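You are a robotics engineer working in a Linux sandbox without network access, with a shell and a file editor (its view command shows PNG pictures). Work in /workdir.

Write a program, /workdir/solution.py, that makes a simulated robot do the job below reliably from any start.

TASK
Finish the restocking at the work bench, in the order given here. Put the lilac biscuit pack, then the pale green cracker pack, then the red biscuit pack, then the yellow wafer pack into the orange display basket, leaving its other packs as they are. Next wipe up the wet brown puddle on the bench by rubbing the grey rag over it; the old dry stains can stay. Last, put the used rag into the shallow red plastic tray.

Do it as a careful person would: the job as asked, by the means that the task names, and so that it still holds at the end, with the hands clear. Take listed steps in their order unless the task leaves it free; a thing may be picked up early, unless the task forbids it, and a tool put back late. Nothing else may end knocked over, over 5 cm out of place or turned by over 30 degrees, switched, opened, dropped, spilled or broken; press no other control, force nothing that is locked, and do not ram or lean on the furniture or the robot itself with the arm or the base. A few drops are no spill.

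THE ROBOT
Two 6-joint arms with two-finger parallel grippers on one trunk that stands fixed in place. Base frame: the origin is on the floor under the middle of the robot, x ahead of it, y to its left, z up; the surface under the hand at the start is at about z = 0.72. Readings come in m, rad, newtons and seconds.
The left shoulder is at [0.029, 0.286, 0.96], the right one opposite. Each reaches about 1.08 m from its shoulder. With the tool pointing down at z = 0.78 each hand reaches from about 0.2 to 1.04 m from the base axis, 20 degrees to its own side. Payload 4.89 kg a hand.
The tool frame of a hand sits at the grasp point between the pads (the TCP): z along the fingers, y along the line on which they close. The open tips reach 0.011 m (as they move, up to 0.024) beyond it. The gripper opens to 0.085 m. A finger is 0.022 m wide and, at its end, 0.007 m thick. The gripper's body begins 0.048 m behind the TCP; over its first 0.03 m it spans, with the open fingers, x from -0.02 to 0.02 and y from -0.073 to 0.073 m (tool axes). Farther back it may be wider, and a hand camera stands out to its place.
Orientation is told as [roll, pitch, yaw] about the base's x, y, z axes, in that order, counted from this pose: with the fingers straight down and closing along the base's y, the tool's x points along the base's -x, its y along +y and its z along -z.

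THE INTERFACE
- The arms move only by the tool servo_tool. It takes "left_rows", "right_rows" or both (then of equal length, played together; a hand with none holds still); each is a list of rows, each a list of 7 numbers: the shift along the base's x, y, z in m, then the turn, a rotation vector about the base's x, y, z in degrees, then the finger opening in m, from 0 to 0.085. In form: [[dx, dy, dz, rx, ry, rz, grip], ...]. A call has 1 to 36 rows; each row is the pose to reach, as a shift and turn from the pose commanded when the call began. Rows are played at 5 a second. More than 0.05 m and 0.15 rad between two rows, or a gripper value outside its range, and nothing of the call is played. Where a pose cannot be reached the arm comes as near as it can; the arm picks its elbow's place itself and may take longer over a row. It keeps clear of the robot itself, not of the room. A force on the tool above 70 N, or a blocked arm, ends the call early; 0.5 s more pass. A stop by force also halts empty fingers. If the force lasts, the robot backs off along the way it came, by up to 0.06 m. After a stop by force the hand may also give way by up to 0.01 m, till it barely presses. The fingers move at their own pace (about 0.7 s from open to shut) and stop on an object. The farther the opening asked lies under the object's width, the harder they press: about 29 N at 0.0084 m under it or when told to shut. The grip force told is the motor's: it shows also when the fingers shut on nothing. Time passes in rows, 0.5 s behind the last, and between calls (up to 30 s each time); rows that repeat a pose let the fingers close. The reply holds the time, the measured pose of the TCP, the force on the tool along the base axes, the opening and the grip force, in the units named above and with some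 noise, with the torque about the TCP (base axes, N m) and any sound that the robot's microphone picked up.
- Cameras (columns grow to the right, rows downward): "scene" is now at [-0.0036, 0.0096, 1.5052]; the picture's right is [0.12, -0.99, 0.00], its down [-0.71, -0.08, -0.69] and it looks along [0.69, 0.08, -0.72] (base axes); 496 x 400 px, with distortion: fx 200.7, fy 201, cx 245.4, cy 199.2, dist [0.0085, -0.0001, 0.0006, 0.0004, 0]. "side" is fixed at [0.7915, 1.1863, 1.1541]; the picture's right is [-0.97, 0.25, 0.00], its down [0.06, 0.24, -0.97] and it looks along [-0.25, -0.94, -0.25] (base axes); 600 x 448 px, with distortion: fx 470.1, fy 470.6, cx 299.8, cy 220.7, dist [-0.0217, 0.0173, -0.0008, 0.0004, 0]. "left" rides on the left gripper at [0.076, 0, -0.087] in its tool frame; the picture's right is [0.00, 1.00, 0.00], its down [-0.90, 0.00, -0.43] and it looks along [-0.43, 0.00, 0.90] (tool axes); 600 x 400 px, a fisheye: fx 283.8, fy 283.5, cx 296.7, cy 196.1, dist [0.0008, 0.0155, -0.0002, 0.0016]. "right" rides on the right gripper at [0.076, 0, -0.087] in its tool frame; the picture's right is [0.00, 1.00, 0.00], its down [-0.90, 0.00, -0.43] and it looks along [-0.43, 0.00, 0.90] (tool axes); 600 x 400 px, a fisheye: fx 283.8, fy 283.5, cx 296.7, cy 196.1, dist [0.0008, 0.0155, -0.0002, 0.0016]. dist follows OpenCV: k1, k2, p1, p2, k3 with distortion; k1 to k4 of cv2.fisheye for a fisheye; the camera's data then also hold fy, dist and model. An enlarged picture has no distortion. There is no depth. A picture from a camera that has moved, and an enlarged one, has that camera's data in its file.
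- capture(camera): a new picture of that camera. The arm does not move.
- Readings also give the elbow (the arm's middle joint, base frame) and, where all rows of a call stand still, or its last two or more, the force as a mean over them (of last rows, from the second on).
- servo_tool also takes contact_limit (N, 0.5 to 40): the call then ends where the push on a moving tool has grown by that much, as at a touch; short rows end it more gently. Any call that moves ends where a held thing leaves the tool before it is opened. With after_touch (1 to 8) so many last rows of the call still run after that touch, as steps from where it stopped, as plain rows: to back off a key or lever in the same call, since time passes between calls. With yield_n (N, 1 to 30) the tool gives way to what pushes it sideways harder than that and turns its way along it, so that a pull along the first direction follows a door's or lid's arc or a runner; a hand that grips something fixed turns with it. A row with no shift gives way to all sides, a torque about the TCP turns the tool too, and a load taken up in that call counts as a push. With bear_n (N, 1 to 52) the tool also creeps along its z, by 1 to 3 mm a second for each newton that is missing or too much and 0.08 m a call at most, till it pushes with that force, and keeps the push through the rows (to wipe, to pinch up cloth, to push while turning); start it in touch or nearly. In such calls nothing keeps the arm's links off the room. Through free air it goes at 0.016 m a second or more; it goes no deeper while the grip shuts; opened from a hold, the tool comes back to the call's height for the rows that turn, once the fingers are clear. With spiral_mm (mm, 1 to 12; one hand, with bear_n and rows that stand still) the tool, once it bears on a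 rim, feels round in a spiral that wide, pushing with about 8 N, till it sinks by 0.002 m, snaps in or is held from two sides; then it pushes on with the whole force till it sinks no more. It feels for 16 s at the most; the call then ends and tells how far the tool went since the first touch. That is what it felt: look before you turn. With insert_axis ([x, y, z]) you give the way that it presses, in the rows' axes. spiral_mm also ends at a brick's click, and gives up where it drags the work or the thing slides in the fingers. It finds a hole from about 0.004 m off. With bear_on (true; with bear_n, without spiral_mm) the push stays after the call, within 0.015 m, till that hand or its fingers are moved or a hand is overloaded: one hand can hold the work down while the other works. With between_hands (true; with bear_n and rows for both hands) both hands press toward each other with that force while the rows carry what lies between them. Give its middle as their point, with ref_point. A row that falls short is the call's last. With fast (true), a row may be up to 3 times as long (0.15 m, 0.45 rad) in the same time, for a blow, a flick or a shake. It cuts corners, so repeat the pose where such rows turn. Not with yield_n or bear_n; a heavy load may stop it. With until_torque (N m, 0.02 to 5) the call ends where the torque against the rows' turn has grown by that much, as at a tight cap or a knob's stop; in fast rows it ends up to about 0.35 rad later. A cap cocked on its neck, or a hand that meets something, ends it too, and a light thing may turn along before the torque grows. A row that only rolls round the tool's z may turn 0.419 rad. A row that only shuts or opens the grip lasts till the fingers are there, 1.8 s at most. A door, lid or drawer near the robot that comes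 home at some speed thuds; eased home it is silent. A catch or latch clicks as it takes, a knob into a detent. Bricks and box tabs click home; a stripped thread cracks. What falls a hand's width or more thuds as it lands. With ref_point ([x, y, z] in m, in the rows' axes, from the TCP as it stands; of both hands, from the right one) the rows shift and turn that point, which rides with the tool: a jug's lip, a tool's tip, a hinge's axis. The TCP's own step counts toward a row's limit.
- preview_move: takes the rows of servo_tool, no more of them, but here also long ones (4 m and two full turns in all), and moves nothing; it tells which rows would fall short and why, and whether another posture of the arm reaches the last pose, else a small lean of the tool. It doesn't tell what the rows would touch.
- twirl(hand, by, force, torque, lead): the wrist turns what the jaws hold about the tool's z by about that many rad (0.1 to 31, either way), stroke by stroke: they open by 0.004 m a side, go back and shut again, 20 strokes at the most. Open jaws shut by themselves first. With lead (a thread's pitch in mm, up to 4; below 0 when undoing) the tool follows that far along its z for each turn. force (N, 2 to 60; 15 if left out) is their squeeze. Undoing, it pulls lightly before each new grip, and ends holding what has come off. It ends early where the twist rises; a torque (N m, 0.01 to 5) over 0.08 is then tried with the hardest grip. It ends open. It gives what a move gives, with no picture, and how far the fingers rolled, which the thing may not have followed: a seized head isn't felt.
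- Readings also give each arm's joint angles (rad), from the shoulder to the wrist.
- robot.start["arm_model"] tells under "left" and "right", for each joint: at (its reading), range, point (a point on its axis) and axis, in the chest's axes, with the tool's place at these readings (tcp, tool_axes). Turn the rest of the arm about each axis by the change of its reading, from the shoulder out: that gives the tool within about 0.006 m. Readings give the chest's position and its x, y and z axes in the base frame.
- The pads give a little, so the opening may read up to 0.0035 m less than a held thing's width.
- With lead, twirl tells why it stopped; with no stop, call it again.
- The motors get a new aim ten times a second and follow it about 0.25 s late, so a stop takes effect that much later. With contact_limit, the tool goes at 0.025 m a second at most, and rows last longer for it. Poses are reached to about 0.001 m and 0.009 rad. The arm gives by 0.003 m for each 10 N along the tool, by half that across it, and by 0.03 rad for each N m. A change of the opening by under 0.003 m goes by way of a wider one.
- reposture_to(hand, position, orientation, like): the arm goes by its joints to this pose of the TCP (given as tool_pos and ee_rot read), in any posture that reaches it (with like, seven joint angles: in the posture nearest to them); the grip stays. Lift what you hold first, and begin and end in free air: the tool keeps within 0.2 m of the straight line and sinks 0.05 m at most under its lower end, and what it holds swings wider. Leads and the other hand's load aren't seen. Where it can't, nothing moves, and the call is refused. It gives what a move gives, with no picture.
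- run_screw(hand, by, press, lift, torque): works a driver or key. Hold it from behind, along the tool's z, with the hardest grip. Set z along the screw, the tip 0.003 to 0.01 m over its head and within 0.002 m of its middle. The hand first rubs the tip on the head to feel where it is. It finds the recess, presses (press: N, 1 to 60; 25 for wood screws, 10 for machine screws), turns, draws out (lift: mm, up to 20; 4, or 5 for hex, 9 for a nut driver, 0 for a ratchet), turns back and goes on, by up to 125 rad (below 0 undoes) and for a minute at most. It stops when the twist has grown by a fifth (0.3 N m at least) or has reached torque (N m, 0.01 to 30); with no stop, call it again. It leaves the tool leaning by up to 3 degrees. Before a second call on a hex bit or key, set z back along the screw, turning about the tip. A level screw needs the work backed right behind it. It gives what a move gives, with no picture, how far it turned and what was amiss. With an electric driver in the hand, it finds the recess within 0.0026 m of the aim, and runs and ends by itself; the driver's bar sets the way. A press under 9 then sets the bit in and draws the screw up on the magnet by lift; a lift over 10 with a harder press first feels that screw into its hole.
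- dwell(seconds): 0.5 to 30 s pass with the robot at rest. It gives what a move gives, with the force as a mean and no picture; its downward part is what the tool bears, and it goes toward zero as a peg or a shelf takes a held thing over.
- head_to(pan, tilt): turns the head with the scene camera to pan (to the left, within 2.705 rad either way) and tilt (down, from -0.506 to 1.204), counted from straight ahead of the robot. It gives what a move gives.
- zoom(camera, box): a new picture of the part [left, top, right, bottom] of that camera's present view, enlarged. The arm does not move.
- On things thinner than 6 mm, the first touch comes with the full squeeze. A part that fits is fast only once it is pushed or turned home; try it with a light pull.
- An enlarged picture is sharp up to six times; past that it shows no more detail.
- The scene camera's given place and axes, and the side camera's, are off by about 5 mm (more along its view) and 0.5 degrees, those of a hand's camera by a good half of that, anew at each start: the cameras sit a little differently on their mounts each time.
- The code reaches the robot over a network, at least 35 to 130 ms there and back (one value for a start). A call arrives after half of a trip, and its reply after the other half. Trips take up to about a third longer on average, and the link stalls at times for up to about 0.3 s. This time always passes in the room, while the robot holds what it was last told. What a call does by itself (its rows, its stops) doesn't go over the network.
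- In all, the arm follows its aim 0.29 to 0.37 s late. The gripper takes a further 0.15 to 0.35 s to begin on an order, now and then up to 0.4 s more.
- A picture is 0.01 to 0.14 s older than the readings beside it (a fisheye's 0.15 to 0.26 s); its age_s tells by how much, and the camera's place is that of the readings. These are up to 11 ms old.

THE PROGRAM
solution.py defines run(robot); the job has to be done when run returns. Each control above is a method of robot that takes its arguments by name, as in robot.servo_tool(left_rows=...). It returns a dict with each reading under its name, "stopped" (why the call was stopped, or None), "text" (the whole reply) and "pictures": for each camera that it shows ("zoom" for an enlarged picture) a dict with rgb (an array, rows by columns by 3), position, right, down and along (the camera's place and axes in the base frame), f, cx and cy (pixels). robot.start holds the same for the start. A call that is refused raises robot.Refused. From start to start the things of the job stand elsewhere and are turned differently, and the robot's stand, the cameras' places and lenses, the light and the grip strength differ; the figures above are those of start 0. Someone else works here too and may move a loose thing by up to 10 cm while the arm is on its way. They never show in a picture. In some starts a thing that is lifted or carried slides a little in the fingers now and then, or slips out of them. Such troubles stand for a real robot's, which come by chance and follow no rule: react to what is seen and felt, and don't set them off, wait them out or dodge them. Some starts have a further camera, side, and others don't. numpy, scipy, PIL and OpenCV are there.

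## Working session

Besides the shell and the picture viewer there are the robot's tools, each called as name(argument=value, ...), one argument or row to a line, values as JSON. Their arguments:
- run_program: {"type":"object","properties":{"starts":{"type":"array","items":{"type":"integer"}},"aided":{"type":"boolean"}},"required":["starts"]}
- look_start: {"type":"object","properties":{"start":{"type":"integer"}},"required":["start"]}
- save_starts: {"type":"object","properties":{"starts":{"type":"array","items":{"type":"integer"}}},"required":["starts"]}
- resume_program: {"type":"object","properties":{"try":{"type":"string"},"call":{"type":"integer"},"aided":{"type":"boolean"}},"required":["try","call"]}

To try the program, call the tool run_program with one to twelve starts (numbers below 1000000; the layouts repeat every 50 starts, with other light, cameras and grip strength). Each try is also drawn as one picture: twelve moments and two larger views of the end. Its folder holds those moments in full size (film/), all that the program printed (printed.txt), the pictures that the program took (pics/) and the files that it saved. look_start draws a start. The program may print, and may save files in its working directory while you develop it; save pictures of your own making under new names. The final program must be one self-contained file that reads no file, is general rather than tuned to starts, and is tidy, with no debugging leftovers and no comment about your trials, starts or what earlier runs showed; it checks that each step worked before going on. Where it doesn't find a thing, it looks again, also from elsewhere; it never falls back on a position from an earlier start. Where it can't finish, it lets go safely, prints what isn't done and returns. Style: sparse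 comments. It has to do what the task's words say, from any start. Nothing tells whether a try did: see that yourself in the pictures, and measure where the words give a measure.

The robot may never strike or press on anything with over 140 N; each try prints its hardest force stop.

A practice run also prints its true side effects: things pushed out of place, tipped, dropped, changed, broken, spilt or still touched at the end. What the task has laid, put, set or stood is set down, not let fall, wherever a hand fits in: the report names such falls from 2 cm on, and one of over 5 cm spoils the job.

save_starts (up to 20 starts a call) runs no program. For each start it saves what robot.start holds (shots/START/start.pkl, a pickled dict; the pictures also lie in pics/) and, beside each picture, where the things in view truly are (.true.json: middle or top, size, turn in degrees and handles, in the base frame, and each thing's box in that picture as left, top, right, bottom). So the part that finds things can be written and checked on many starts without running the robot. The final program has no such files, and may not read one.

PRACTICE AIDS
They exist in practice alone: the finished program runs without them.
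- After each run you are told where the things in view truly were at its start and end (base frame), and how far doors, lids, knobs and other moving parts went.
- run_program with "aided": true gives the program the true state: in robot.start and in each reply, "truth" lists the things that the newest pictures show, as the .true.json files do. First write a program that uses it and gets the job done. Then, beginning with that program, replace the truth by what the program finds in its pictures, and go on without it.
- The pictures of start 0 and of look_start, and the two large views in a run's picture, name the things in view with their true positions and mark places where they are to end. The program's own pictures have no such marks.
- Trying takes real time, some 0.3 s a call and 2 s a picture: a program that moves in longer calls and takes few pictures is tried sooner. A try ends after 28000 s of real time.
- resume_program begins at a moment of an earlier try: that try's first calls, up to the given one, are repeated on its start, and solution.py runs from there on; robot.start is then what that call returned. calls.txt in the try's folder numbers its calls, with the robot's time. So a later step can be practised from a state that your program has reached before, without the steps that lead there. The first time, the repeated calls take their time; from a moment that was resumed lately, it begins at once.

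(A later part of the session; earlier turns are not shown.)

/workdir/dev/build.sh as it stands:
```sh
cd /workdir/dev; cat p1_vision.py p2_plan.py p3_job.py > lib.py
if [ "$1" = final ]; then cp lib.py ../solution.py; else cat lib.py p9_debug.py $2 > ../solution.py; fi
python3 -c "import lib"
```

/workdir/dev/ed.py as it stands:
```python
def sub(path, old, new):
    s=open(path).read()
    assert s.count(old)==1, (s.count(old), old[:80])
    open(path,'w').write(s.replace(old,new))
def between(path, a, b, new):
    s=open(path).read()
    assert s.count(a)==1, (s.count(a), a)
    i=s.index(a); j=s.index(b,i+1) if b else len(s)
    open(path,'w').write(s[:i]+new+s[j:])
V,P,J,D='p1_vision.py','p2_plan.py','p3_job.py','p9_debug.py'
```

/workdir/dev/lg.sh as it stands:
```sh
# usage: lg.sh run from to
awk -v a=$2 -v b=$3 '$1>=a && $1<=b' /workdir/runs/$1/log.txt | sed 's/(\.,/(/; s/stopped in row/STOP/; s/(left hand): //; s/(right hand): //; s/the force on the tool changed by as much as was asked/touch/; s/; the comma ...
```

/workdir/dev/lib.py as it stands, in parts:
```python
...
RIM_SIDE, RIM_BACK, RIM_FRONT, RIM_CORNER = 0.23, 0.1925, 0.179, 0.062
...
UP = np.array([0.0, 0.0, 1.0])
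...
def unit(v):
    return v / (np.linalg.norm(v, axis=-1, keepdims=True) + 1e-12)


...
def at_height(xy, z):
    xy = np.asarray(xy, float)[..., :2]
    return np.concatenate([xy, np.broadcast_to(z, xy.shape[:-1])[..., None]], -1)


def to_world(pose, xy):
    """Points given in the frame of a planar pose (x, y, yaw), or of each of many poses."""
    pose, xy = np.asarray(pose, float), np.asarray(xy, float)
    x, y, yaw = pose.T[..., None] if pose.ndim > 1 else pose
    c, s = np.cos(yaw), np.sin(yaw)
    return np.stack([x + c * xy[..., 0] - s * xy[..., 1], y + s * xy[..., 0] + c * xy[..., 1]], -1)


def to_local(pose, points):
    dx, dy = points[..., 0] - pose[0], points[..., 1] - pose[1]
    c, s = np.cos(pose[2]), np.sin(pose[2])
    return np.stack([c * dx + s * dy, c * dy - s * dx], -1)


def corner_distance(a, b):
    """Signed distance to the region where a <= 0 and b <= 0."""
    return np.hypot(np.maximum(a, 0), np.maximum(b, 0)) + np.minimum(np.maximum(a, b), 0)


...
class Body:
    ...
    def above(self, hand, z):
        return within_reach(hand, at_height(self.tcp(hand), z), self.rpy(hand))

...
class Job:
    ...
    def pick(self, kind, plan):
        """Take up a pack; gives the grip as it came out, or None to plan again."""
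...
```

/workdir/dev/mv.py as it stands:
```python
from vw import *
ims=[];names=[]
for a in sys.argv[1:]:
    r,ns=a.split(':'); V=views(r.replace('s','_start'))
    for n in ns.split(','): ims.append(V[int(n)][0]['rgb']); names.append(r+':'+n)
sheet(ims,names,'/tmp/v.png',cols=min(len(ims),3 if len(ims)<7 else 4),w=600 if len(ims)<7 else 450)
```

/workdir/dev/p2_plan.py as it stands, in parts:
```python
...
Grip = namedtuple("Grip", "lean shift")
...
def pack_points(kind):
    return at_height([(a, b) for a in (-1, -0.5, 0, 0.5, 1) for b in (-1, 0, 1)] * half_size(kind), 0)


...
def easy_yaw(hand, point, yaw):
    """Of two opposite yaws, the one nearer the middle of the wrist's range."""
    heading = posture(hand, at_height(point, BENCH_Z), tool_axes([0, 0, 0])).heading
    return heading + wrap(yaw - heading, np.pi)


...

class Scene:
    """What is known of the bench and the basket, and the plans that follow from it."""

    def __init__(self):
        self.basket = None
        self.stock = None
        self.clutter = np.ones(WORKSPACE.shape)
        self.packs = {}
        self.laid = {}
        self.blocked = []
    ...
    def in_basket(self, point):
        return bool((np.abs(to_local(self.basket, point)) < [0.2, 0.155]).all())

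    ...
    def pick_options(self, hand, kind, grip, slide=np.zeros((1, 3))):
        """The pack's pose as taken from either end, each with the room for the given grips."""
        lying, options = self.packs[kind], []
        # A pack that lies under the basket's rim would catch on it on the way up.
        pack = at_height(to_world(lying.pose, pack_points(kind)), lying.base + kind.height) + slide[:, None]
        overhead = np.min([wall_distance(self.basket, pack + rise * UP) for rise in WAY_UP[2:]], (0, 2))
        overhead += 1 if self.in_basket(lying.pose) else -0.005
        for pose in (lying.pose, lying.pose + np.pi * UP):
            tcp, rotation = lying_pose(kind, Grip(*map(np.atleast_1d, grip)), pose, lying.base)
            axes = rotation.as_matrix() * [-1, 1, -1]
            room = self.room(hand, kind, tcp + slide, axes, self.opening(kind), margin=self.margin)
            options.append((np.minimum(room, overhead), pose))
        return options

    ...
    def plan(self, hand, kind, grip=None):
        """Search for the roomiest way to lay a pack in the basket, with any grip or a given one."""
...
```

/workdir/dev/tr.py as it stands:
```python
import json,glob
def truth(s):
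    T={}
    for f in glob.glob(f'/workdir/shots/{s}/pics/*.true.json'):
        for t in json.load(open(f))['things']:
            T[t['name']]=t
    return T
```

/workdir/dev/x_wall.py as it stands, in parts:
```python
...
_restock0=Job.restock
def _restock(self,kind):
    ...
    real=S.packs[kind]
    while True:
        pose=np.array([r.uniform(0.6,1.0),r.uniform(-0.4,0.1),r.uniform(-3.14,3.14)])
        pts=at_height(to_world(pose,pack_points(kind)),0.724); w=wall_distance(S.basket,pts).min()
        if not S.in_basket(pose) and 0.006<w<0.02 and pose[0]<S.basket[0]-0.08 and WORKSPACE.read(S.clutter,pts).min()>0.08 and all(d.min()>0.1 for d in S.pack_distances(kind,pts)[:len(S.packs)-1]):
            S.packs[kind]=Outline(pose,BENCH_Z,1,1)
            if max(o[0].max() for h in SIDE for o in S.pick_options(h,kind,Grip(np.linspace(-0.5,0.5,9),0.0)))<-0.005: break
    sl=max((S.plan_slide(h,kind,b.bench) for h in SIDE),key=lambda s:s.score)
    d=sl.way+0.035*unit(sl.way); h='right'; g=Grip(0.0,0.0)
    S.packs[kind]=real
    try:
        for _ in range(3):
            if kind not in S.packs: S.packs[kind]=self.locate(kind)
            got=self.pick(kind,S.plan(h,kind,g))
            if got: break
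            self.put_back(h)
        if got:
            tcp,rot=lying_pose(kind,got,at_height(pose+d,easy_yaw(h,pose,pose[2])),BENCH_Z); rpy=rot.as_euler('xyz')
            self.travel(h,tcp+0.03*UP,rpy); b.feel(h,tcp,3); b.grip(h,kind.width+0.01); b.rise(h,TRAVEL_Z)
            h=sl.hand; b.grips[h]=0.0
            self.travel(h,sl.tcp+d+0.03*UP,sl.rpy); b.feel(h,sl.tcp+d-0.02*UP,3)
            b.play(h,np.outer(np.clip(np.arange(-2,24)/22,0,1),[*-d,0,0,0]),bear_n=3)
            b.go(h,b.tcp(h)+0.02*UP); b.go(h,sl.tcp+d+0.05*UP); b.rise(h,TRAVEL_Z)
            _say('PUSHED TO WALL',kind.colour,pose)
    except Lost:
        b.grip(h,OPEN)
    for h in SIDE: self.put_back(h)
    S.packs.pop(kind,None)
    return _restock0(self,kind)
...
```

```bash
cd /workdir/dev; python3 - <<'E'
from ed import *
between(P,"        pack = at_height(to_world(lying.pose, pack_points(kind)), lying.base + kind.height)","        for pose in (lying.pose, lying.pose + np.pi * UP):",'''        pack = to_world(lying.pose, pack_points(kind)) + slide[:, None, :2]
        overhead = np.inf if self.in_basket(lying.pose) else rim_distance(self.basket, pack).min(1) - 0.005
''')
sub(P,'''class Scene:
''','''def rim_distance(basket, points):
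    """Signed distance to the basket as seen from above."""
    local = np.abs(to_local(basket, points)) - [RIM_SIDE, RIM_BACK] + RIM_CORNER
    return corner_distance(local[..., 0], local[..., 1]) - RIM_CORNER


class Scene:
''')
E
sh build.sh; (OMP_NUM_THREADS=1 timeout 550 python3 t6.py 3 18 > /tmp/a.txt &) ; OMP_NUM_THREADS=1 timeout 550 python3 t4.py 0 1 2 3 6 10 12 13 17 34 35 38 5 7 8 9 > /tmp/b.txt; sleep 45; cat /tmp/a.txt /tmp/b.txt
```

```text
OK   32 lilac [ 0.756 -0.062 -0.436] local [-0.028  0.205] w3 r r-49 c19 | slide r [ 0.44 -0.5  -0.78] [-0.064 -0.01 ] r20 20s | l r15 c21
OK   26 red [ 0.864  0.249 -1.839] local [0.282 0.098] w19 l r-18 c19 | slide l [ 0.21 -0.29 -2.28] [-0.     0.033] r20 17s | l r15 c15
OK   24 red [ 0.948 -0.243  0.388] local [-0.26   0.061] w14 r r-23 c10 | slide r [-0.39 -0.34  2.33] [-0.004 -0.043] r20 15s | r r15 c11
OK   15 green [0.843 0.278 1.803] local [0.26  0.169] w27 l r-12 c17 | slide l [-0.29  0.33  1.16] [-0.007  0.028] r20 17s | l r16 c19
OK   13 yellow [ 0.809 -0.034 -1.896] local [0.047 0.202] w12 r r-40 c15 | slide r [-0.39 -0.55  0.77] [-0.059  0.007] r19 14s | r r9 c20
OK   1 green [ 0.811 -0.296  1.515] local [-0.264  0.098] w20 r r-18 c22 | slide r [ 0.3  -0.4   0.84] [ 0.005 -0.034] r20 16s | r r16 c20
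OK   27 green [ 0.74  -0.189 -0.121] local [-0.157  0.222] w27 l r-25 c19 | slide l [-0.3  -0.42  0.83] [-0.041  0.001] r20 14s | l r15 c20
OK   2 lilac [ 0.762  0.049 -1.05 ] local [0.132 0.198] w0 r r-52 c22 | slide r [ 0.41 -0.54 -0.78] [-0.067 -0.002] r20 17s | r r16 c22
OK   7 lilac [ 0.766  0.185 -1.653] local [0.216 0.192] w18 l r-35 c18 | slide r [-0.31 -0.56  0.35] [-0.051  0.   ] r20 16s | l r14 c22
OK   5 red [0.798 0.138 0.102] local [0.12  0.212] w4 l r-48 c17 | slide r [ 0.38 -0.48 -0.77] [-0.064  0.004] r20 13s | l r16 c15
OK   21 lilac [ 0.85   0.219 -1.882] local [0.252 0.159] w12 l r-36 c13 | slide l [ 0.29 -0.45 -2.1 ] [0.001 0.052] r20 15s | l r15 c13
OK   25 green [ 0.753 -0.068  2.068] local [-0.034  0.207] w10 l r-42 c19 | slide r [-0.39 -0.52  0.76] [-0.058  0.003] r20 15s | l r15 c22
OK   34 red [0.738 0.152 2.879] local [ 0.185 -0.185] w2 r r-50 c22 | slide l [0.31 0.43 1.79] [0.002 0.079] r6 14s | l r19 c22
OK   32 lilac [0.77  0.025 1.635] local [0.06  0.191] w9 r r-43 c19 | slide r [ 0.49 -0.47 -0.79] [-0.093  0.001] r19 17s | l r15 c19
OK   21 lilac [ 0.797 -0.019 -0.963] local [0.013 0.212] w13 r r-39 c18 | slide r [-0.43 -0.43  0.78] [-0.055  0.003] r20 17s | r r15 c15
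OK   32 red [ 0.748 -0.08  -0.308] local [-0.046  0.213] w2 r r-50 c19 | slide r [-0.36 -0.47  0.75] [-0.066 -0.004] r20 16s | r r15 c19
start 0 [101.   2. 157.]: l c17 r20 l9 [16. 48.] t11 | l c14 r20 l-16 [101. -21.] t11 | l c14 r20 l-10 [31. 34.] t24 | r c16 r20 l15 [28. 49.] t33 | 6.5s
start 1 [ 91.  -3. 157.]: l c22 r14 l16 [ 70. -57.] t11 | r c18 r20 l2 [26. 23.] t11 | l c22 r20 l-13 [ 73. -50.] t24 | r c19 r20 l-7 [21. 25.] t20 | 6.0s
start 2 [ 96.  -8. 157.]: r c22 r20 l-13 [33. -3.] t11 | r c22 r20 l-10 [30.  7.] t22 | r c22 r20 l-12 [30.  7.] t35 | l c13 r12 l-26 [122. -26.] t9 | 7.7s
start 3 [ 96.  -8. 157.]: r c22 r20 l13 [35. -1.] t11 | r c22 r20 l-14 [31. 12.] t22 | r c22 r20 l-12 [30.  8.] t35 | l c14 r9 l-25 [124. -32.] t9 | 7.5s
start 6 [101.   2. 157.]: l c15 r20 l12 [24. 33.] t11 | l c15 r20 l12 [24. 46.] t22 | l c9 r20 l22 [119. -26.] t13 | r c17 r20 l22 [29. 46.] t31 | 8.9s
start 10 [ 96.  -3. 157.]: l c21 r-11 l15 [ 56. -15.] t11 | r c19 r20 l-19 [45. -1.] t22 | r c21 r20 l-19 [42. -2.] t35 | r c22 r20 l-20 [46. -2.] t44 | 7.4s
start 12 [ 96.  -8. 157.]: r c22 r20 l-13 [33. -3.] t11 | r c22 r20 l-10 [30.  7.] t22 | r c22 r20 l-12 [30.  7.] t35 | l c15 r20 l-26 [122. -30.] t9 | 6.9s
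start 13 [101.  -8. 157.]: r c17 r20 l-15 [20. 54.] t11 | r c18 r20 l13 [18. 55.] t22 | r c16 r20 l12 [19. 54.] t35 | r c20 r20 l12 [19. 54.] t44 | 7.0s
start 17 [92.  1.  3.]: r c21 r20 l-13 [ 33. -51.] t11 | l c16 r20 l-9 [20. 53.] t11 | r c22 r20 l17 [ 40. -50.] t24 | r c21 r20 l-16 [ 41. -51.] t33 | 5.7s
start 34 [ 91.  -5. 305.]: l c22 r20 l3 [ 23. -55.] t11 | r c16 r20 l0 [15. 39.] t11 | r c22 r20 l-1 [114. -40.] t13 | r c22 r20 l-6 [113. -39.] t22 | 5.9s
start 35 [ 94.  -0. 312.]: l c22 r20 l-4 [ 23. -54.] t11 | r c16 r20 l-12 [17. 37.] t11 | r c21 r20 l-8 [116. -42.] t13 | l c22 r20 l-2 [111. -41.] t22 | 4.8s
start 38 [101.  -3. 157.]: r c15 r-0 l-23 [37. 24.] t11 | r c15 r20 l11 [31. 30.] t22 | r c17 r20 l19 [33. 30.] t35 | r c18 r20 l22 [29. 33.] t44 | 6.8s
start 5 [101.   2. 157.]: l c15 r20 l12 [24. 33.] t11 | l c15 r20 l12 [24. 46.] t22 | l c9 r20 l22 [119. -26.] t13 | r c17 r20 l22 [29. 46.] t31 | 6.9s
start 7 [ 96.  -3. 157.]: r c17 r20 l-13 [20. 47.] t11 | l c15 r20 l-9 [102. -35.] t11 | r c15 r20 l15 [33. 37.] t24 | l c20 r18 l-18 [108. -42.] t20 | 5.7s
start 8 [101.   2. 157.]: l c15 r20 l12 [24. 33.] t11 | l c15 r20 l12 [24. 46.] t22 | l c9 r20 l22 [119. -26.] t13 | l c18 r20 l18 [23. 45.] t31 | 7.2s
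start 9 [101.  -8. 157.]: r c17 r20 l-15 [20. 54.] t11 | r c18 r20 l13 [18. 55.] t22 | r c16 r20 l12 [19. 54.] t35 | r c20 r20 l12 [19. 54.] t44 | 7.3s
```

```bash
cd /workdir/dev; python3 - <<'E'
from ed import *
sub('x_wall.py',"            got=self.pick(kind,S.plan(h,kind,g))\n","            got=None\n            if max(o[0][0] for o in S.pick_options(h,kind,g))<0.004: break\n            got=self.pick(kind,S.plan(h,kind,g))\n")
sub('x_wall.py',"    d=sl.way+0.035*unit(sl.way); h='right'; g=Grip(0.0,0.0)\n","""    d=sl.way+0.0; h='right'; g=Grip(0.0,0.0)
    for _ in range(15):
        o=max(S.pick_options(h,kind,g,d[None]),key=lambda o:o[0][0])
        if o[0][0]>0.01: break
        d+=0.01*unit(d)
    else:
        S.packs[kind]=real; return _restock0(self,kind)
    yaw=o[1][2]
""")
sub('x_wall.py',"easy_yaw(h,pose,pose[2])","yaw")
sub('x_wall.py',"[*-d,0,0,0]),bear_n=3)","[*-d,0,0,0]),bear_n=5)")
E
sh build.sh x x_wall.py
```

```text
(no output)
```

run_program(
  starts=[38,17,34,13,32,35],
  aided=true,
)

```text
start 38: the program ran to its end; ended at 568 s after 177 calls; force stops 0; side effects: none; picture: runs/023_start38/film.png
truly, at the start (base frame, m): tea biscuit pack middle [0.756, -0.142, 0.725], turned -105.0 degrees; orange display basket top [1.01, -0.032, 0.726], turned 90.0 degrees; cracker pack middle [0.367, -0.265, 0.725], turned 158.0 degrees; cream biscuit pack middle [0.56, -0.467, 0.727], turned -72.0 degrees; wafer pack middle [0.724, -0.266, 0.725], turned -29.0 degrees; dust rag middle [0.726, 0.337, 0.733], its own corners [[0.728, 0.314, 0.723], [0.596, 0.342, 0.723], [0.79, 0.469, 0.724], [0.815, 0.236, 0.725]], 62% lying open; red tray top [0.414, 0.358, 0.724], turned 133.0 degrees
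truly, at the end (base frame, m): tea biscuit pack middle [0.966, -0.008, 0.731], turned -101.0 degrees; cracker pack middle [0.966, 0.0, 0.742], turned 53.0 degrees; cream biscuit pack middle [0.967, 0.0, 0.754], turned -142.0 degrees; wafer pack middle [0.963, -0.004, 0.765], turned -149.0 degrees; dust rag middle [0.726, 0.337, 0.733], its own corners [[0.728, 0.314, 0.723], [0.596, 0.342, 0.723], [0.79, 0.469, 0.724], [0.815, 0.236, 0.725]], 62% lying open; red tray top [0.414, 0.358, 0.724], turned 133.0 degrees; sponge middle [0.42, -0.77, 0.736]; plastic tray middle [0.414, 0.358, 0.734], turned 133.0 degrees; crisp bag middle [0.725, -0.64, 0.745], turned 94.0 degrees; cardboard tray middle [0.726, -0.715, 0.759], turned 90.0 degrees

start 17: the program ran to its end; ended at 737 s after 209 calls; force stops 0; side effects: none; picture: runs/023_start17/film.png
truly, at the start (base frame, m): tea biscuit pack middle [0.747, -0.278, 0.725], turned -154.0 degrees; orange display basket top [0.924, 0.011, 0.726], turned 2.0 degrees; cracker pack middle [0.446, -0.215, 0.725], turned 36.0 degrees; cream biscuit pack middle [0.388, -0.395, 0.727], turned 129.0 degrees; wafer pack middle [0.762, -0.424, 0.725], turned 119.0 degrees; dust rag middle [0.726, 0.337, 0.733], its own corners [[0.728, 0.314, 0.723], [0.596, 0.342, 0.723], [0.79, 0.469, 0.724], [0.815, 0.236, 0.725]], 62% lying open; red tray top [0.417, 0.353, 0.724], turned -153.0 degrees; sandwich biscuit pack middle [0.812, 0.114, 0.753], turned 0.0 degrees; sandwich biscuit pack middle [0.814, 0.083, 0.753], turned 0.0 degrees; sandwich biscuit pack middle [0.812, 0.067, 0.753], turned 0.0 degrees; sandwich biscuit pack middle [0.815, 0.099, 0.753], turned 0.0 degrees; sandwich biscuit pack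 middle [0.813, 0.052, 0.753], turned 0.0 degrees; sandwich biscuit pack middle [0.811, 0.036, 0.753], turned 1.0 degrees
truly, at the end (base frame, m): tea biscuit pack middle [1.018, -0.016, 0.731], turned -150.0 degrees; cracker pack middle [0.957, 0.061, 0.731], turned -170.0 degrees; cream biscuit pack middle [0.962, 0.058, 0.743], turned -39.0 degrees; wafer pack middle [0.994, -0.038, 0.741], turned 37.0 degrees; dust rag middle [0.726, 0.337, 0.733], its own corners [[0.728, 0.314, 0.723], [0.596, 0.342, 0.723], [0.79, 0.469, 0.724], [0.815, 0.236, 0.725]], 62% lying open; red tray top [0.417, 0.353, 0.724], turned -153.0 degrees; sponge middle [0.42, -0.77, 0.736]; plastic tray middle [0.417, 0.353, 0.734], turned -153.0 degrees; crisp bag middle [0.725, -0.64, 0.745], turned 94.0 degrees; cardboard tray middle [0.726, -0.715, 0.759], turned 90.0 degrees

start 34: the program ran to its end; ended at 545 s after 170 calls; force stops 0; side effects: none; picture: runs/023_start34/film.png
truly, at the start (base frame, m): tea biscuit pack middle [0.536, -0.1, 0.725], turned -36.0 degrees; orange display basket top [0.906, -0.047, 0.726], turned 175.0 degrees; cracker pack middle [0.455, -0.264, 0.725], turned 4.0 degrees; cream biscuit pack middle [0.315, -0.208, 0.727], turned 72.0 degrees; wafer pack middle [0.601, -0.443, 0.725], turned 151.0 degrees; dust rag middle [0.676, 0.287, 0.733], its own corners [[0.678, 0.264, 0.723], [0.546, 0.293, 0.723], [0.74, 0.42, 0.724], [0.765, 0.187, 0.725]], 62% lying open; red tray top [0.388, 0.372, 0.724], turned -163.0 degrees; crisp bag middle [0.675, -0.69, 0.745], turned 94.0 degrees
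truly, at the end (base frame, m): tea biscuit pack middle [0.885, -0.004, 0.731], turned -3.0 degrees; orange display basket top [0.906, -0.047, 0.726], turned 175.0 degrees; cracker pack middle [0.881, -0.099, 0.731], turned 1.0 degrees; cream biscuit pack middle [0.794, 0.02, 0.732], turned -93.0 degrees; wafer pack middle [0.897, 0.004, 0.741], turned -89.0 degrees; dust rag middle [0.676, 0.287, 0.733], its own corners [[0.678, 0.264, 0.723], [0.546, 0.293, 0.723], [0.74, 0.42, 0.724], [0.765, 0.187, 0.725]], 62% lying open; red tray top [0.388, 0.372, 0.724], turned -163.0 degrees; plastic tray middle [0.388, 0.372, 0.734], turned -163.0 degrees; crisp bag middle [0.675, -0.69, 0.745], turned 94.0 degrees; sponge middle [0.37, -0.82, 0.736]; cardboard tray middle [0.676, -0.765, 0.759], turned 90.0 degrees

start 13: the program ran to its end; ended at 1216 s after 433 calls; force stops 0; side effects: none; picture: runs/023_start13/film.png
truly, at the start (base frame, m): tea biscuit pack middle [0.651, -0.188, 0.725], turned 71.0 degrees; orange display basket top [1.01, -0.082, 0.726], turned 90.0 degrees; cracker pack middle [0.532, -0.14, 0.725], turned -19.0 degrees; cream biscuit pack middle [0.399, -0.499, 0.727], turned 124.0 degrees; wafer pack middle [0.609, -0.403, 0.725], turned 153.0 degrees; dust rag middle [0.726, 0.287, 0.733], its own corners [[0.728, 0.264, 0.723], [0.596, 0.293, 0.723], [0.79, 0.42, 0.724], [0.815, 0.187, 0.725]], 62% lying open; red tray top [0.415, 0.247, 0.724], turned 26.0 degrees
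truly, at the end (base frame, m): tea biscuit pack middle [0.96, -0.053, 0.731], turned 91.0 degrees; orange display basket top [1.01, -0.082, 0.726], turned 90.0 degrees; cracker pack middle [0.959, -0.059, 0.742], turned -90.0 degrees; cream biscuit pack middle [0.967, -0.043, 0.754], turned 38.0 degrees; wafer pack middle [0.96, -0.057, 0.765], turned 28.0 degrees; dust rag middle [0.726, 0.287, 0.733], its own corners [[0.728, 0.264, 0.723], [0.596, 0.293, 0.723], [0.79, 0.42, 0.724], [0.815, 0.187, 0.725]], 62% lying open; red tray top [0.415, 0.247, 0.724], turned 26.0 degrees; sponge middle [0.42, -0.82, 0.736]; crisp bag middle [0.725, -0.69, 0.745], turned 94.0 degrees

start 32: the program ran to its end; ended at 743 s after 209 calls; force stops 0; side effects: none; picture: runs/023_start32/film.png
truly, at the start (base frame, m): tea biscuit pack middle [0.628, -0.021, 0.725], turned 43.0 degrees; orange display basket top [0.96, -0.032, 0.726], turned 90.0 degrees; cracker pack middle [0.489, -0.196, 0.725], turned -76.0 degrees; cream biscuit pack middle [0.294, -0.16, 0.727], turned 133.0 degrees; wafer pack middle [0.533, -0.445, 0.725], turned 63.0 degrees; dust rag middle [0.676, 0.337, 0.733], its own corners [[0.678, 0.314, 0.723], [0.546, 0.342, 0.723], [0.74, 0.469, 0.724], [0.765, 0.236, 0.725]], 62% lying open; red tray top [0.429, 0.319, 0.724], turned -103.0 degrees
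truly, at the end (base frame, m): tea biscuit pack middle [0.923, -0.009, 0.731], turned -75.0 degrees; orange display basket top [0.96, -0.032, 0.726], turned 90.0 degrees; cracker pack middle [0.911, -0.005, 0.742], turned -78.0 degrees; cream biscuit pack middle [0.917, -0.005, 0.754], turned 36.0 degrees; wafer pack middle [0.995, 0.075, 0.73], turned -41.0 degrees; dust rag middle [0.676, 0.337, 0.733], its own corners [[0.678, 0.314, 0.723], [0.546, 0.342, 0.723], [0.74, 0.469, 0.724], [0.765, 0.236, 0.725]], 62% lying open; red tray top [0.429, 0.319, 0.724], turned -103.0 degrees; crisp bag middle [0.675, -0.64, 0.745], turned 94.0 degrees; sponge middle [0.37, -0.77, 0.736]; cardboard tray middle [0.676, -0.715, 0.759], turned 90.0 degrees; plastic tray middle [0.429, 0.319, 0.734], turned -103.0 degrees; cake bar middle [0.6, -0.8, 0.733], turned 96.0 degrees

start 35: the program ran to its end; ended at 322 s after 119 calls; force stops 0; side effects: none; picture: runs/023_start35/film.png
truly, at the start (base frame, m): tea biscuit pack middle [0.609, 0.09, 0.725], turned 63.0 degrees; orange display basket top [0.945, -0.001, 0.726], turned 179.0 degrees; cracker pack middle [0.348, -0.437, 0.725], turned -158.0 degrees; cream biscuit pack middle [0.46, -0.416, 0.727], turned -73.0 degrees; wafer pack middle [0.541, -0.069, 0.725], turned -50.0 degrees; dust rag middle [0.676, 0.337, 0.733], its own corners [[0.678, 0.314, 0.723], [0.546, 0.342, 0.723], [0.74, 0.469, 0.724], [0.765, 0.236, 0.725]], 62% lying open; red tray top [0.368, 0.366, 0.724], turned 43.0 degrees
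truly, at the end (base frame, m): tea biscuit pack middle [0.922, 0.038, 0.731], turned 2.0 degrees; orange display basket top [0.945, -0.001, 0.726], turned 179.0 degrees; cracker pack middle [0.93, -0.059, 0.731], turned 4.0 degrees; cream biscuit pack middle [0.831, 0.034, 0.732], turned -88.0 degrees; wafer pack middle [0.834, 0.031, 0.743], turned 92.0 degrees; dust rag middle [0.676, 0.337, 0.733], its own corners [[0.678, 0.314, 0.723], [0.546, 0.342, 0.723], [0.74, 0.469, 0.724], [0.765, 0.236, 0.725]], 62% lying open; red tray top [0.368, 0.366, 0.724], turned 43.0 degrees; crisp bag middle [0.675, -0.64, 0.745], turned 94.0 degrees; sponge middle [0.37, -0.77, 0.736]; plastic tray middle [0.368, 0.366, 0.734], turned 43.0 degrees; cardboard tray middle [0.676, -0.715, 0.759], turned 90.0 degrees; cake bar middle [0.6, -0.8, 0.733], turned 96.0 degrees
```

```bash
cd /workdir/dev; for s in 38 17 34 13 32 35; do echo == $s; sh lg.sh 023_start$s 25 1500 150 | grep -B1 "PUSHED\|slide_pack\|locate\|pick (\|lay (" | grep -v "^--\|shows_at" | grep -v "  play.*[0-9]$" | cut -c1-130; done | grep -v "find_on_bench.*[0-9])$XX" | head -230
```

```text
== 38
  45.7 locate (lilac) -> ([0.752 -0.133 1.307],0.7200,0.9821,1.9750)
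  59.2 pick (lilac,P) -> None
  82.7 pick (lilac,P) -> (0.2974,0.0010)
  96.6 lay (lilac,P(0.2974,0.0010)) -> True
 130.5 pick (green,P) -> (0.0000,-0.0009)
 164.8 PUSHED TO WALL green [ 0.79999308 -0.11009005 -0.51808773]
 170.5 locate (green) -> ([0.796 -0.100 2.634],0.7200,0.8263,1.5674)
 209.5 slide_pack (green) -> True
 228.1 pick (green,P) -> (-0.2875,0.0041)
 242.8 lay (green,P(-0.2875,0.0041)) -> True
 269.8 pick (red,P) -> (0.0000,0.0017)
 306.6 PUSHED TO WALL red [ 0.80897492 -0.07862584  1.12051366]
 313.1 locate (red) -> ([0.780 -0.070 1.152],0.7200,0.9315,1.7152)
 350.0 slide_pack (red) -> True
 371.5 pick (red,P) -> (0.3281,0.0146)
 385.3 lay (red,P(0.3281,0.0146)) -> True
 417.9 pick (yellow,P) -> (0.0000,-0.0004)
 457.8 PUSHED TO WALL yellow [ 0.7841617  -0.20234531  2.916892  ]
 464.7 locate (yellow) -> ([0.786 -0.193 2.921],0.7200,0.8589,1.6458)
 508.0 slide_pack (yellow) -> True
 539.3 pick (yellow,P) -> (0.3322,-0.0005)
 561.4 lay (yellow,P(0.3322,-0.0005)) -> True
== 17
  51.8 pick (lilac,P) -> (0.0000,0.0004)
  84.1 PUSHED TO WALL lilac [ 0.73768342 -0.18959662 -0.15225582]
  92.6 locate (lilac) -> ([0.731 -0.215 2.926],0.7200,0.8058,1.8351)
 117.2 slide_pack (lilac) -> True
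 157.8 slide_pack (lilac) -> True
 175.5 pick (lilac,P) -> (0.4213,0.0237)
 196.8 lay (lilac,P(0.4213,0.0237)) -> True
 228.0 pick (green,P) -> (0.0000,0.0016)
 265.0 PUSHED TO WALL green [ 0.67644644 -0.11489251  1.54178851]
 271.5 locate (green) -> ([0.682 -0.128 1.546],0.7200,0.9703,1.9279)
 296.1 slide_pack (green) -> True
 329.7 slide_pack (green) -> True
 352.9 pick (green,P) -> (0.2649,0.0258)
 367.3 lay (green,P(0.2649,0.0258)) -> True
 403.5 pick (red,P) -> (0.0000,0.0013)
 434.4 PUSHED TO WALL red [ 0.66824868 -0.14978576 -2.52858619]
 439.1 locate (red) -> ([0.682 -0.155 0.609],0.7200,0.9702,1.6104)
 466.6 slide_pack (red) -> True
 512.2 slide_pack (red) -> True
 536.0 pick (red,P) -> (-0.2808,-0.0005)
 550.0 lay (red,P(-0.2808,-0.0005)) -> True
 581.7 pick (yellow,P) -> (0.0000,0.0048)
 618.6 PUSHED TO WALL yellow [ 0.65488457  0.00477796 -0.65349172]
 624.1 locate (yellow) -> ([0.671 -0.001 2.477],0.7200,0.8992,1.7929)
 647.7 slide_pack (yellow) -> True
 693.9 slide_pack (yellow) -> True
 717.4 pick (yellow,P) -> (-0.2409,-0.0008)
 731.9 lay (yellow,P(-0.2409,-0.0008)) -> True
== 34
  48.0 pick (lilac,P) -> (0.0000,0.0000)
  79.6 PUSHED TO WALL lilac [ 0.69258173 -0.22796122  1.19983372]
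  86.3 locate (lilac) -> ([0.682 -0.226 1.197],0.7200,0.9729,2.0927)
 126.0 slide_pack (lilac) -> True
 143.9 pick (lilac,P) -> (-0.1054,0.0004)
 158.8 lay (lilac,P(-0.1054,0.0004)) -> True
 186.3 pick (green,P) -> (0.0000,0.0017)
 216.0 PUSHED TO WALL green [ 0.65321665 -0.19349746 -2.61097843]
 221.6 locate (green) -> ([0.642 -0.189 0.507],0.7200,0.9764,1.9204)
 260.1 slide_pack (green) -> True
 278.6 pick (green,P) -> (0.0082,-0.0149)
 292.6 lay (green,P(0.0082,-0.0149)) -> True
 320.9 pick (red,P) -> (0.0000,0.0017)
 351.3 PUSHED TO WALL red [ 0.66603238 -0.22135657  3.07279392]
 355.5 locate (red) -> ([0.656 -0.221 3.175],0.7200,0.9548,1.9792)
 380.8 slide_pack (red) -> True
 424.8 slide_pack (red) -> True
 445.1 pick (red,P) -> (-0.1540,-0.0059)
 459.9 lay (red,P(-0.1540,-0.0059)) -> True
 489.1 pick (yellow,P) -> (0.0000,0.0013)
 502.2 locate (yellow) -> ([0.665 -0.311 0.309],0.7200,0.9680,1.8192)
 523.6 pick (yellow,P) -> (0.0619,0.0052)
 538.4 find_in_basket (V40,yellow,[0.907 -0.048 3.054]) -> ([0.897 0.005 1.587],0.7342,0.9822,2.7409)
 538.4 lay (yellow,P(0.0619,0.0052)) -> True
== 13
  49.6 pick (lilac,P) -> (0.0000,0.0007)
  81.9 PUSHED TO WALL lilac [ 0.867594   -0.33272931 -3.08130336]
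 134.8 locate (lilac) -> ([0.867 -0.338 0.052],0.7200,0.8471,2.2447)
 159.0 find_on_bench (V16,lilac,0.4500,.) -> None
 159.0 slide_pack (lilac) -> True
 211.7 locate (lilac) -> ([0.867 -0.338 3.202],0.7200,0.8460,2.2493)
 234.3 find_on_bench (V25,lilac,0.4500,.) -> None
 234.3 slide_pack (lilac) -> True
 289.0 locate (lilac) -> ([0.867 -0.338 0.056],0.7200,0.8464,2.2441)
 315.2 find_on_bench (V34,lilac,0.4500,.) -> None
 315.2 slide_pack (lilac) -> True
 370.5 locate (lilac) -> ([0.866 -0.337 3.197],0.7200,0.8419,2.2344)
 399.3 find_on_bench (V43,lilac,0.4500,.) -> None
 399.3 slide_pack (lilac) -> True
 455.1 locate (lilac) -> ([0.867 -0.338 3.194],0.7200,0.8468,2.2564)
 477.1 find_on_bench (V52,lilac,0.4500,.) -> None
 477.1 slide_pack (lilac) -> True
 529.5 locate (lilac) -> ([0.867 -0.338 0.050],0.7200,0.8765,2.3036)
 555.4 find_on_bench (V61,lilac,0.4500,.) -> None
 555.4 slide_pack (lilac) -> True
 610.7 locate (lilac) -> ([0.867 -0.338 3.197],0.7200,0.8460,2.2481)
 638.4 find_on_bench (V70,lilac,0.4500,.) -> None
 638.4 slide_pack (lilac) -> True
 694.0 locate (lilac) -> ([0.867 -0.338 3.199],0.7200,0.8458,2.2385)
 716.8 find_on_bench (V79,lilac,0.4500,.) -> None
 716.8 slide_pack (lilac) -> True
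 769.5 locate (lilac) -> ([0.868 -0.338 0.054],0.7200,0.8455,2.2711)
 796.7 find_on_bench (V88,lilac,0.4500,.) -> None
 796.7 slide_pack (lilac) -> True
 851.8 locate (lilac) -> ([0.867 -0.338 0.052],0.7200,0.8474,2.2501)
 884.4 slide_pack (lilac) -> True
 902.2 pick (lilac,P) -> (-0.4470,-0.0152)
 917.2 lay (lilac,P(-0.4470,-0.0152)) -> True
 943.2 pick (green,P) -> (0.0000,0.0019)
 951.9 locate (green) -> ([0.530 -0.139 2.789],0.7200,0.8934,1.8720)
 967.5 pick (green,P) -> (0.1839,0.0017)
 981.5 lay (green,P(0.1839,0.0017)) -> True
1009.3 pick (red,P) -> (0.0000,0.0001)
1046.2 PUSHED TO WALL red [ 0.87254454 -0.32683101 -3.02948312]
1051.1 locate (red) -> ([0.862 -0.328 0.115],0.7200,0.8879,1.6308)
1091.4 slide_pack (red) -> True
1118.3 pick (red,P) -> (0.2029,0.0336)
1131.8 lay (red,P(0.2029,0.0336)) -> True
1164.7 pick (yellow,P) -> (0.0000,-0.0001)
1178.5 locate (yellow) -> ([0.610 -0.410 2.613],0.7200,0.9993,2.5919)
1194.8 pick (yellow,P) -> (0.3006,-0.0003)
1209.4 lay (yellow,P(0.3006,-0.0003)) -> True
== 32
  47.9 pick (lilac,P) -> None
  62.2 pick (lilac,P) -> (0.0000,0.0006)
  99.6 PUSHED TO WALL lilac [ 0.74482147 -0.16359595 -0.82011043]
 106.6 locate (lilac) -> ([0.749 -0.157 2.354],0.7200,0.9890,2.0654)
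 132.6 slide_pack (lilac) -> True
 177.9 slide_pack (lilac) -> True
 193.7 pick (lilac,P) -> (-0.2388,-0.0000)
 207.5 lay (lilac,P(-0.2388,-0.0000)) -> True
 239.2 pick (green,P) -> (0.0000,-0.0003)
 270.5 PUSHED TO WALL green [ 0.77565629 -0.26002399  0.61952757]
 276.6 locate (green) -> ([0.789 -0.255 0.592],0.7200,0.9274,1.8559)
 299.9 slide_pack (green) -> True
 339.4 slide_pack (green) -> True
 362.0 pick (green,P) -> (-0.1306,0.0005)
 376.5 lay (green,P(-0.1306,0.0005)) -> True
 405.1 pick (red,P) -> (0.0000,0.0010)
 440.4 PUSHED TO WALL red [ 0.74804666 -0.25331069  0.82222691]
 446.7 locate (red) -> ([0.762 -0.244 0.823],0.7200,0.8913,1.5236)
 476.0 slide_pack (red) -> True
 523.8 slide_pack (red) -> True
 542.5 pick (red,P) -> (-0.1617,0.0017)
 557.3 lay (red,P(-0.1617,0.0017)) -> True
 584.4 pick (yellow,P) -> (0.0000,-0.0004)
 621.8 PUSHED TO WALL yellow [ 0.7396566  -0.01403542  2.33526669]
 627.9 locate (yellow) -> ([0.754 -0.006 2.333],0.7200,0.9096,1.7033)
 656.3 slide_pack (yellow) -> True
 695.4 slide_pack (yellow) -> True
 722.8 pick (yellow,P) -> (0.3373,0.0079)
 737.4 lay (yellow,P(0.3373,0.0079)) -> True
== 35
  48.5 pick (lilac,P) -> None
  58.1 locate (lilac) -> ([0.648 0.129 1.127],0.7200,0.9923,2.1399)
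  68.1 pick (lilac,P) -> None
  90.4 pick (lilac,P) -> (-0.2013,-0.0052)
 104.4 lay (lilac,P(-0.2013,-0.0052)) -> True
 130.1 locate (green) -> ([0.348 -0.437 0.386],0.7200,1.0000,2.7118)
 150.5 pick (green,P) -> (-0.0860,-0.0053)
 167.8 lay (green,P(-0.0860,-0.0053)) -> True
 195.6 pick (red,P) -> (0.0000,0.0010)
 210.0 locate (red) -> ([0.636 -0.323 1.598],0.7200,0.9742,2.5156)
 227.5 pick (red,P) -> (0.0125,-0.0000)
 241.7 lay (red,P(0.0125,-0.0000)) -> True
 267.7 pick (yellow,P) -> (0.0000,0.0004)
 282.3 locate (yellow) -> ([0.766 -0.298 2.290],0.7200,1.0000,2.6806)
 302.5 pick (yellow,P) -> (-0.0342,0.0049)
 316.4 lay (yellow,P(-0.0342,0.0049)) -> True
```

```bash
cd /workdir/dev; sh lg.sh 023_start13 82 240 170 | grep -v "plan (" | head -50; python3 mv.py 023s13:9,15,16,25,34,43; sh lg.sh 023_start17 92 160 170;  sh lg.sh 023_start32 106 180 170
```

```text
  87.0   play right 22  [0.491 -0.562 1.064] [-0.012 -0.018 0.099] err1 F [0.0, -1.2, 0.6] w 0.0 27.0
  88.4   play right 4  [0.470 -0.560 1.071] [-0.004 0.003 0.002] err1 F [0.4, -0.3, 0.3] w 0.0 27.1
  89.5 find_on_bench (V8,lilac,0.4500,.) -> None
  95.1   play right 22  [0.847 -0.190 1.046] [0.005 0.169 2.632] err1 F [0.2, 0.5, -0.1] w 0.0 26.9
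  97.0   play right 6  [0.908 -0.120 1.044] [0.000 0.206 3.006] err1 F [-0.6, 0.7, -0.7] w 0.0 26.8
  97.0 refine_basket (V9,[1.011 -0.083 1.568]) -> ([1.011 -0.082 1.570],0.8568)
  97.0 find_in_basket (V9,lilac,[1.011 -0.082 1.570]) -> None
 102.4   play right 22  [0.512 -0.506 1.066] [-0.004 0.018 0.370] err1 F [0.0, 0.6, 0.0] w 0.0 27.4
 104.3   play right 6  [0.470 -0.560 1.070] [0.000 0.005 0.007] err0 F [-0.7, -0.1, 0.0] w 0.0 27.5
 107.2   play left 11  [0.451 0.250 1.070] [0.000 0.145 0.002] err1 F [0.0, 0.3, 0.2] w 0.0851 0.1
 107.2 find_on_bench (V10,lilac,0.4500,.) -> None
 110.4   play left 11  [0.469 0.560 1.070] [-0.005 0.004 0.002] err1 F [0.4, 0.0, 0.0] w 0.0851 0.1
 113.1   play right 10  [0.449 -0.300 1.069] [-0.002 0.148 0.002] err1 F [0.3, -0.2, -0.1] w 0.0 26.6
 113.1 find_on_bench (V11,lilac,0.4500,.) -> None
 117.2   play right 16  [0.912 -0.118 1.044] [0.000 -0.197 -0.007] err0 F [0.7, 0.5, -0.3] w 0.0 27.0
 117.2 refine_basket (V12,[1.011 -0.082 1.570]) -> ([1.010 -0.082 1.574],0.9385)
 117.2 find_in_basket (V12,lilac,[1.010 -0.082 1.574]) -> None
 122.1   play right 19  [0.469 -0.560 1.071] [0.004 -0.002 0.002] err1 F [-0.2, 0.8, -0.6] w 0.0 26.7
 125.2   play left 12  [0.751 0.349 1.069] [0.007 0.152 0.000] err1 F [-0.1, -0.4, 0.6] w 0.0851 0.1
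 125.2 find_on_bench (V13,lilac,0.4500,.) -> None
 129.1   play left 12  [0.470 0.560 1.070] [-0.007 -0.002 -0.003] err1 F [0.0, 0.1, -0.3] w 0.0851 0.0
 132.2   play right 12  [0.750 -0.351 1.069] [0.000 0.150 0.000] err1 F [-0.6, 0.4, 0.0] w 0.0 27.2
 132.2 find_on_bench (V14,lilac,0.4500,.) -> ([0.865 -0.338 3.210],0.7200,0.5832,1.4600)
 134.8   play right 7  [0.866 -0.337 0.964] [0.000 0.150 0.000] err2 F [0.4, 0.4, -0.5] w 0.0 26.6
 134.8 find_on_bench (V15,lilac,0.5000,.) -> ([0.867 -0.338 0.052],0.7200,0.8471,2.2447)
 134.8 locate (lilac) -> ([0.867 -0.338 0.052],0.7200,0.8471,2.2447)
 134.8 plan_slide (left,lilac,arr(417, 681)) -> (left,[0.831 -0.319 0.758],[0.500 -0.600 -1.394],[-0.064 -0.042 0.000],-0.0716,-0.2245)
 134.8 plan_slide (right,lilac,arr(417, 681)) -> (right,[0.866 -0.343 0.759],[0.303 -0.385 0.552],[-0.014 -0.031 0.000],0.0200,0.0306)
 159.0   play right 18  [0.858 -0.360 0.813] [0.304 -0.382 0.554] err2 F [0.1, -0.1, 0.0] w 0.0 26.9
 159.0 find_on_bench (V16,lilac,0.4500,.) -> None
 159.0 slide_pack (lilac) -> True
 161.9   play right 9  [0.859 -0.360 0.945] [0.304 -0.382 0.554] err1 F [0.3, -0.3, -0.3] w 0.0 27.4
 165.7   play right 16  [0.469 -0.559 1.069] [0.000 -0.005 0.000] err1 F [1.2, -0.4, 0.0] w 0.0 27.3
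 166.8 find_on_bench (V17,lilac,0.4500,.) -> None
 172.3   play right 22  [0.846 -0.189 1.046] [0.005 0.176 2.634] err1 F [0.0, -0.1, -0.1] w 0.0 26.8
 174.2   play right 6  [0.907 -0.120 1.045] [-0.001 0.197 3.007] err1 F [0.1, -0.5, -1.0] w 0.0 26.7
 174.2 refine_basket (V18,[1.010 -0.082 1.574]) -> ([1.010 -0.082 1.572],0.8607)
 174.2 find_in_basket (V18,lilac,[1.010 -0.082 1.572]) -> None
 179.6   play right 22  [0.513 -0.507 1.067] [-0.005 0.027 0.373] err1 F [0.3, -0.1, -0.4] w 0.0 27.2
 181.4   play right 6  [0.470 -0.559 1.070] [0.004 0.003 -0.001] err1 F [0.1, 0.2, -0.3] w 0.0 27.0
 184.3   play left 11  [0.449 0.250 1.070] [0.002 0.150 -0.002] err1 F [-0.5, 0.3, 0.5] w 0.0851 0.2
 184.3 find_on_bench (V19,lilac,0.4500,.) -> None
 187.6   play left 11  [0.470 0.560 1.070] [-0.001 0.003 0.002] err0 F [-0.3, 1.1, -0.3] w 0.0851 0.0
 190.2   play right 10  [0.450 -0.300 1.070] [-0.003 0.147 0.000] err1 F [0.0, -0.3, 0.2] w 0.0 27.2
 190.2 find_on_bench (V20,lilac,0.4500,.) -> None
 194.4   play right 16  [0.912 -0.117 1.045] [-0.004 -0.198 0.004] err1 F [-0.2, -0.1, -0.5] w 0.0 27.0
 194.4 refine_basket (V21,[1.010 -0.082 1.572]) -> ([1.010 -0.082 1.573],0.9421)
 194.4 find_in_basket (V21,lilac,[1.010 -0.082 1.573]) -> None
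 199.2   play right 19  [0.469 -0.559 1.069] [0.005 -0.003 0.004] err1 F [-0.4, 0.2, 0.4] w 0.0 26.9
 202.3   play left 12  [0.750 0.351 1.070] [-0.002 0.146 0.003] err1 F [-0.2, 0.1, -0.7] w 0.0851 0.1
  92.6 find_on_bench (V8,lilac,0.4500,.) -> ([0.731 -0.215 2.926],0.7200,0.8058,1.8351)
  92.6 locate (lilac) -> ([0.731 -0.215 2.926],0.7200,0.8058,1.8351)
  92.6 plan (left,lilac) -> Plan(left lean-14 sh-11 spot[0.031 0.056 0.245] rpy[0.010 -0.206 0.277] place[0.942 0.063 0.749] clr16 sc-95)
  92.6 plan (right,lilac) -> Plan(right lean29 sh26 spot[0.096 -0.027 -2.509] rpy[-0.001 0.460 -2.475] place[0.997 -0.034 0.751] clr22 sc-45)
  92.6 plan_slide (left,lilac,arr(417, 681)) -> (left,[0.716 -0.217 0.758],[-0.360 -0.194 1.809],[-0.056 -0.027 0.000],0.0198,0.0287)
  92.6 plan_slide (right,lilac,arr(417, 681)) -> (right,[0.735 -0.216 0.758],[0.358 -0.308 0.481],[-0.024 -0.018 0.000],0.0200,0.0317)
 117.2   play right 19  [0.722 -0.226 0.813] [0.357 -0.305 0.479] err1 F [-1.0, 0.7, -0.2] w 0.0003 23.6
 117.2 find_on_bench (V9,lilac,0.4500,.) -> ([0.719 -0.209 2.919],0.7200,0.9984,2.6892)
 117.2 slide_pack (lilac) -> True
 120.1   play right 9  [0.722 -0.224 0.944] [0.357 -0.305 0.479] err2 F [0.1, 0.4, -0.6] w 0.0003 23.8
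 120.1 plan (left,lilac) -> Plan(left lean-27 sh-20 spot[0.049 -0.002 -0.030] rpy[-0.000 -0.307 0.004] place[0.950 0.010 0.759] clr22 sc-64)
 120.1 plan (right,lilac) -> Plan(right lean24 sh14 spot[0.082 -0.035 -2.617] rpy[0.005 0.415 -2.581] place[0.991 -0.034 0.748] clr22 sc-56)
 120.1 plan_slide (left,lilac,arr(417, 681)) -> (left,[0.717 -0.208 0.759],[-0.262 0.387 -2.984],[-0.038 -0.028 0.000],0.0168,0.0299)
 120.1 plan_slide (right,lilac,arr(417, 681)) -> (right,[0.718 -0.209 0.759],[-0.272 -0.397 1.960],[-0.016 -0.022 0.000],0.0200,0.0317)
 145.8   play right 24  [0.711 -0.221 0.814] [-0.271 -0.398 1.956] err1 F [-0.5, -1.2, -0.4] w 0.0003 24.3
 145.8 find_on_bench (V10,lilac,0.4500,.) -> ([0.720 -0.207 2.927],0.7200,1.0000,2.7745)
 148.6   play right 9 {'contact_limit': 3} [0.719 -0.208 0.779] [-0.271 -0.398 1.956] err1 F [0.4, -1.0, 0.0] w 0.0003 24.1
 150.6   play right 10 {'contact_limit': 3} [0.720 -0.207 0.757] [-0.269 -0.400 1.956] err19 F [-0.7, -0.5, 0.8] w 0.0003 23.8 STOP 7 touch
 155.3   play right 20 {'bear_n': 3} [0.704 -0.228 0.757] [-0.276 -0.400 1.960] err2 F [1.6, 1.5, 7.8] w 0.0003 24.0
 157.8   play right 9  [0.703 -0.231 0.857] [-0.267 -0.391 1.955] err2 F [0.4, 0.4, -0.5] w 0.0003 24.0
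 157.8 find_on_bench (V11,lilac,0.4500,.) -> ([0.704 -0.229 2.929],0.7200,1.0000,2.8196)
 157.8 slide_pack (lilac) -> True
 106.6 find_on_bench (V10,lilac,0.4500,.) -> ([0.749 -0.157 2.354],0.7200,0.9890,2.0654)
 106.6 locate (lilac) -> ([0.749 -0.157 2.354],0.7200,0.9890,2.0654)
 106.6 plan (left,lilac) -> Plan(left lean13 sh5 spot[0.032 0.026 0.586] rpy[0.003 0.230 2.153] place[0.931 0.005 0.747] clr18 sc-169)
 106.6 plan (right,lilac) -> Plan(right lean-7 sh-0 spot[0.025 0.042 0.068] rpy[-0.091 -0.126 1.645] place[0.917 -0.011 0.749] clr19 sc-169)
 106.6 plan_slide (left,lilac,arr(417, 681)) -> (left,[0.742 -0.158 0.757],[-0.014 -0.599 0.013],[-0.057 -0.005 0.000],0.0200,0.0287)
 106.6 plan_slide (right,lilac,arr(417, 681)) -> (right,[0.745 -0.156 0.758],[0.327 -0.522 -0.735],[-0.057 0.001 0.000],0.0200,0.0288)
 132.6   play right 22  [0.717 -0.156 0.815] [0.330 -0.524 -0.737] err2 F [-0.5, 0.0, 0.2] w 0.0002 29.6
 132.6 find_on_bench (V11,lilac,0.4500,.) -> ([0.736 -0.164 2.364],0.7200,0.9773,2.2987)
 132.6 slide_pack (lilac) -> True
 135.7   play right 9  [0.717 -0.156 0.942] [0.330 -0.524 -0.737] err2 F [0.0, 0.7, 0.6] w 0.0002 29.4
 135.7 plan (left,lilac) -> Plan(left lean-14 sh-4 spot[0.034 0.024 -2.474] rpy[-0.045 -0.248 -0.897] place[0.933 0.007 0.748] clr18 sc-126)
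 135.7 plan (right,lilac) -> Plan(right lean-12 sh-0 spot[0.034 0.025 -0.480] rpy[-0.055 -0.231 1.098] place[0.934 -0.003 0.749] clr19 sc-125)
 135.7 plan_slide (left,lilac,arr(417, 681)) -> (left,[0.735 -0.165 0.759],[0.321 -0.392 -0.728],[-0.045 0.005 0.000],0.0200,0.0306)
 135.7 plan_slide (right,lilac,arr(417, 681)) -> (right,[0.736 -0.169 0.758],[0.434 -0.285 -0.781],[-0.044 0.002 0.000],0.0200,0.0306)
 158.8   play right 19  [0.469 -0.559 1.071] [0.002 0.002 0.000] err1 F [-0.2, 0.4, -0.2] w 0.0002 29.6
 165.2   play left 28  [0.714 -0.164 0.814] [0.321 -0.395 -0.735] err2 F [0.7, 0.5, 1.0] w 0.0003 29.5
 165.2 find_on_bench (V12,lilac,0.4500,.) -> ([0.734 -0.164 2.344],0.7200,0.9792,2.5976)
 168.4   play left 10 {'contact_limit': 3} [0.732 -0.165 0.778] [0.321 -0.395 -0.735] err1 F [-0.9, 0.6, 0.3] w 0.0003 29.8
 170.5   play left 9 {'contact_limit': 3} [0.733 -0.165 0.757] [0.321 -0.395 -0.735] err18 F [-0.1, 0.7, 1.1] w 0.0003 29.7 STOP 7 touch
 175.3   play left 20 {'bear_n': 3} [0.692 -0.160 0.757] [0.326 -0.400 -0.737] err4 F [1.4, 0.4, 9.1] w 0.0003 29.9
 177.9   play left 9  [0.687 -0.160 0.855] [0.319 -0.382 -0.728] err4 F [1.0, -0.8, 0.4] w 0.0003 29.2
 177.9 find_on_bench (V13,lilac,0.4500,.) -> ([0.692 -0.160 2.339],0.7200,1.0000,2.8444)
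 177.9 slide_pack (lilac) -> True
```

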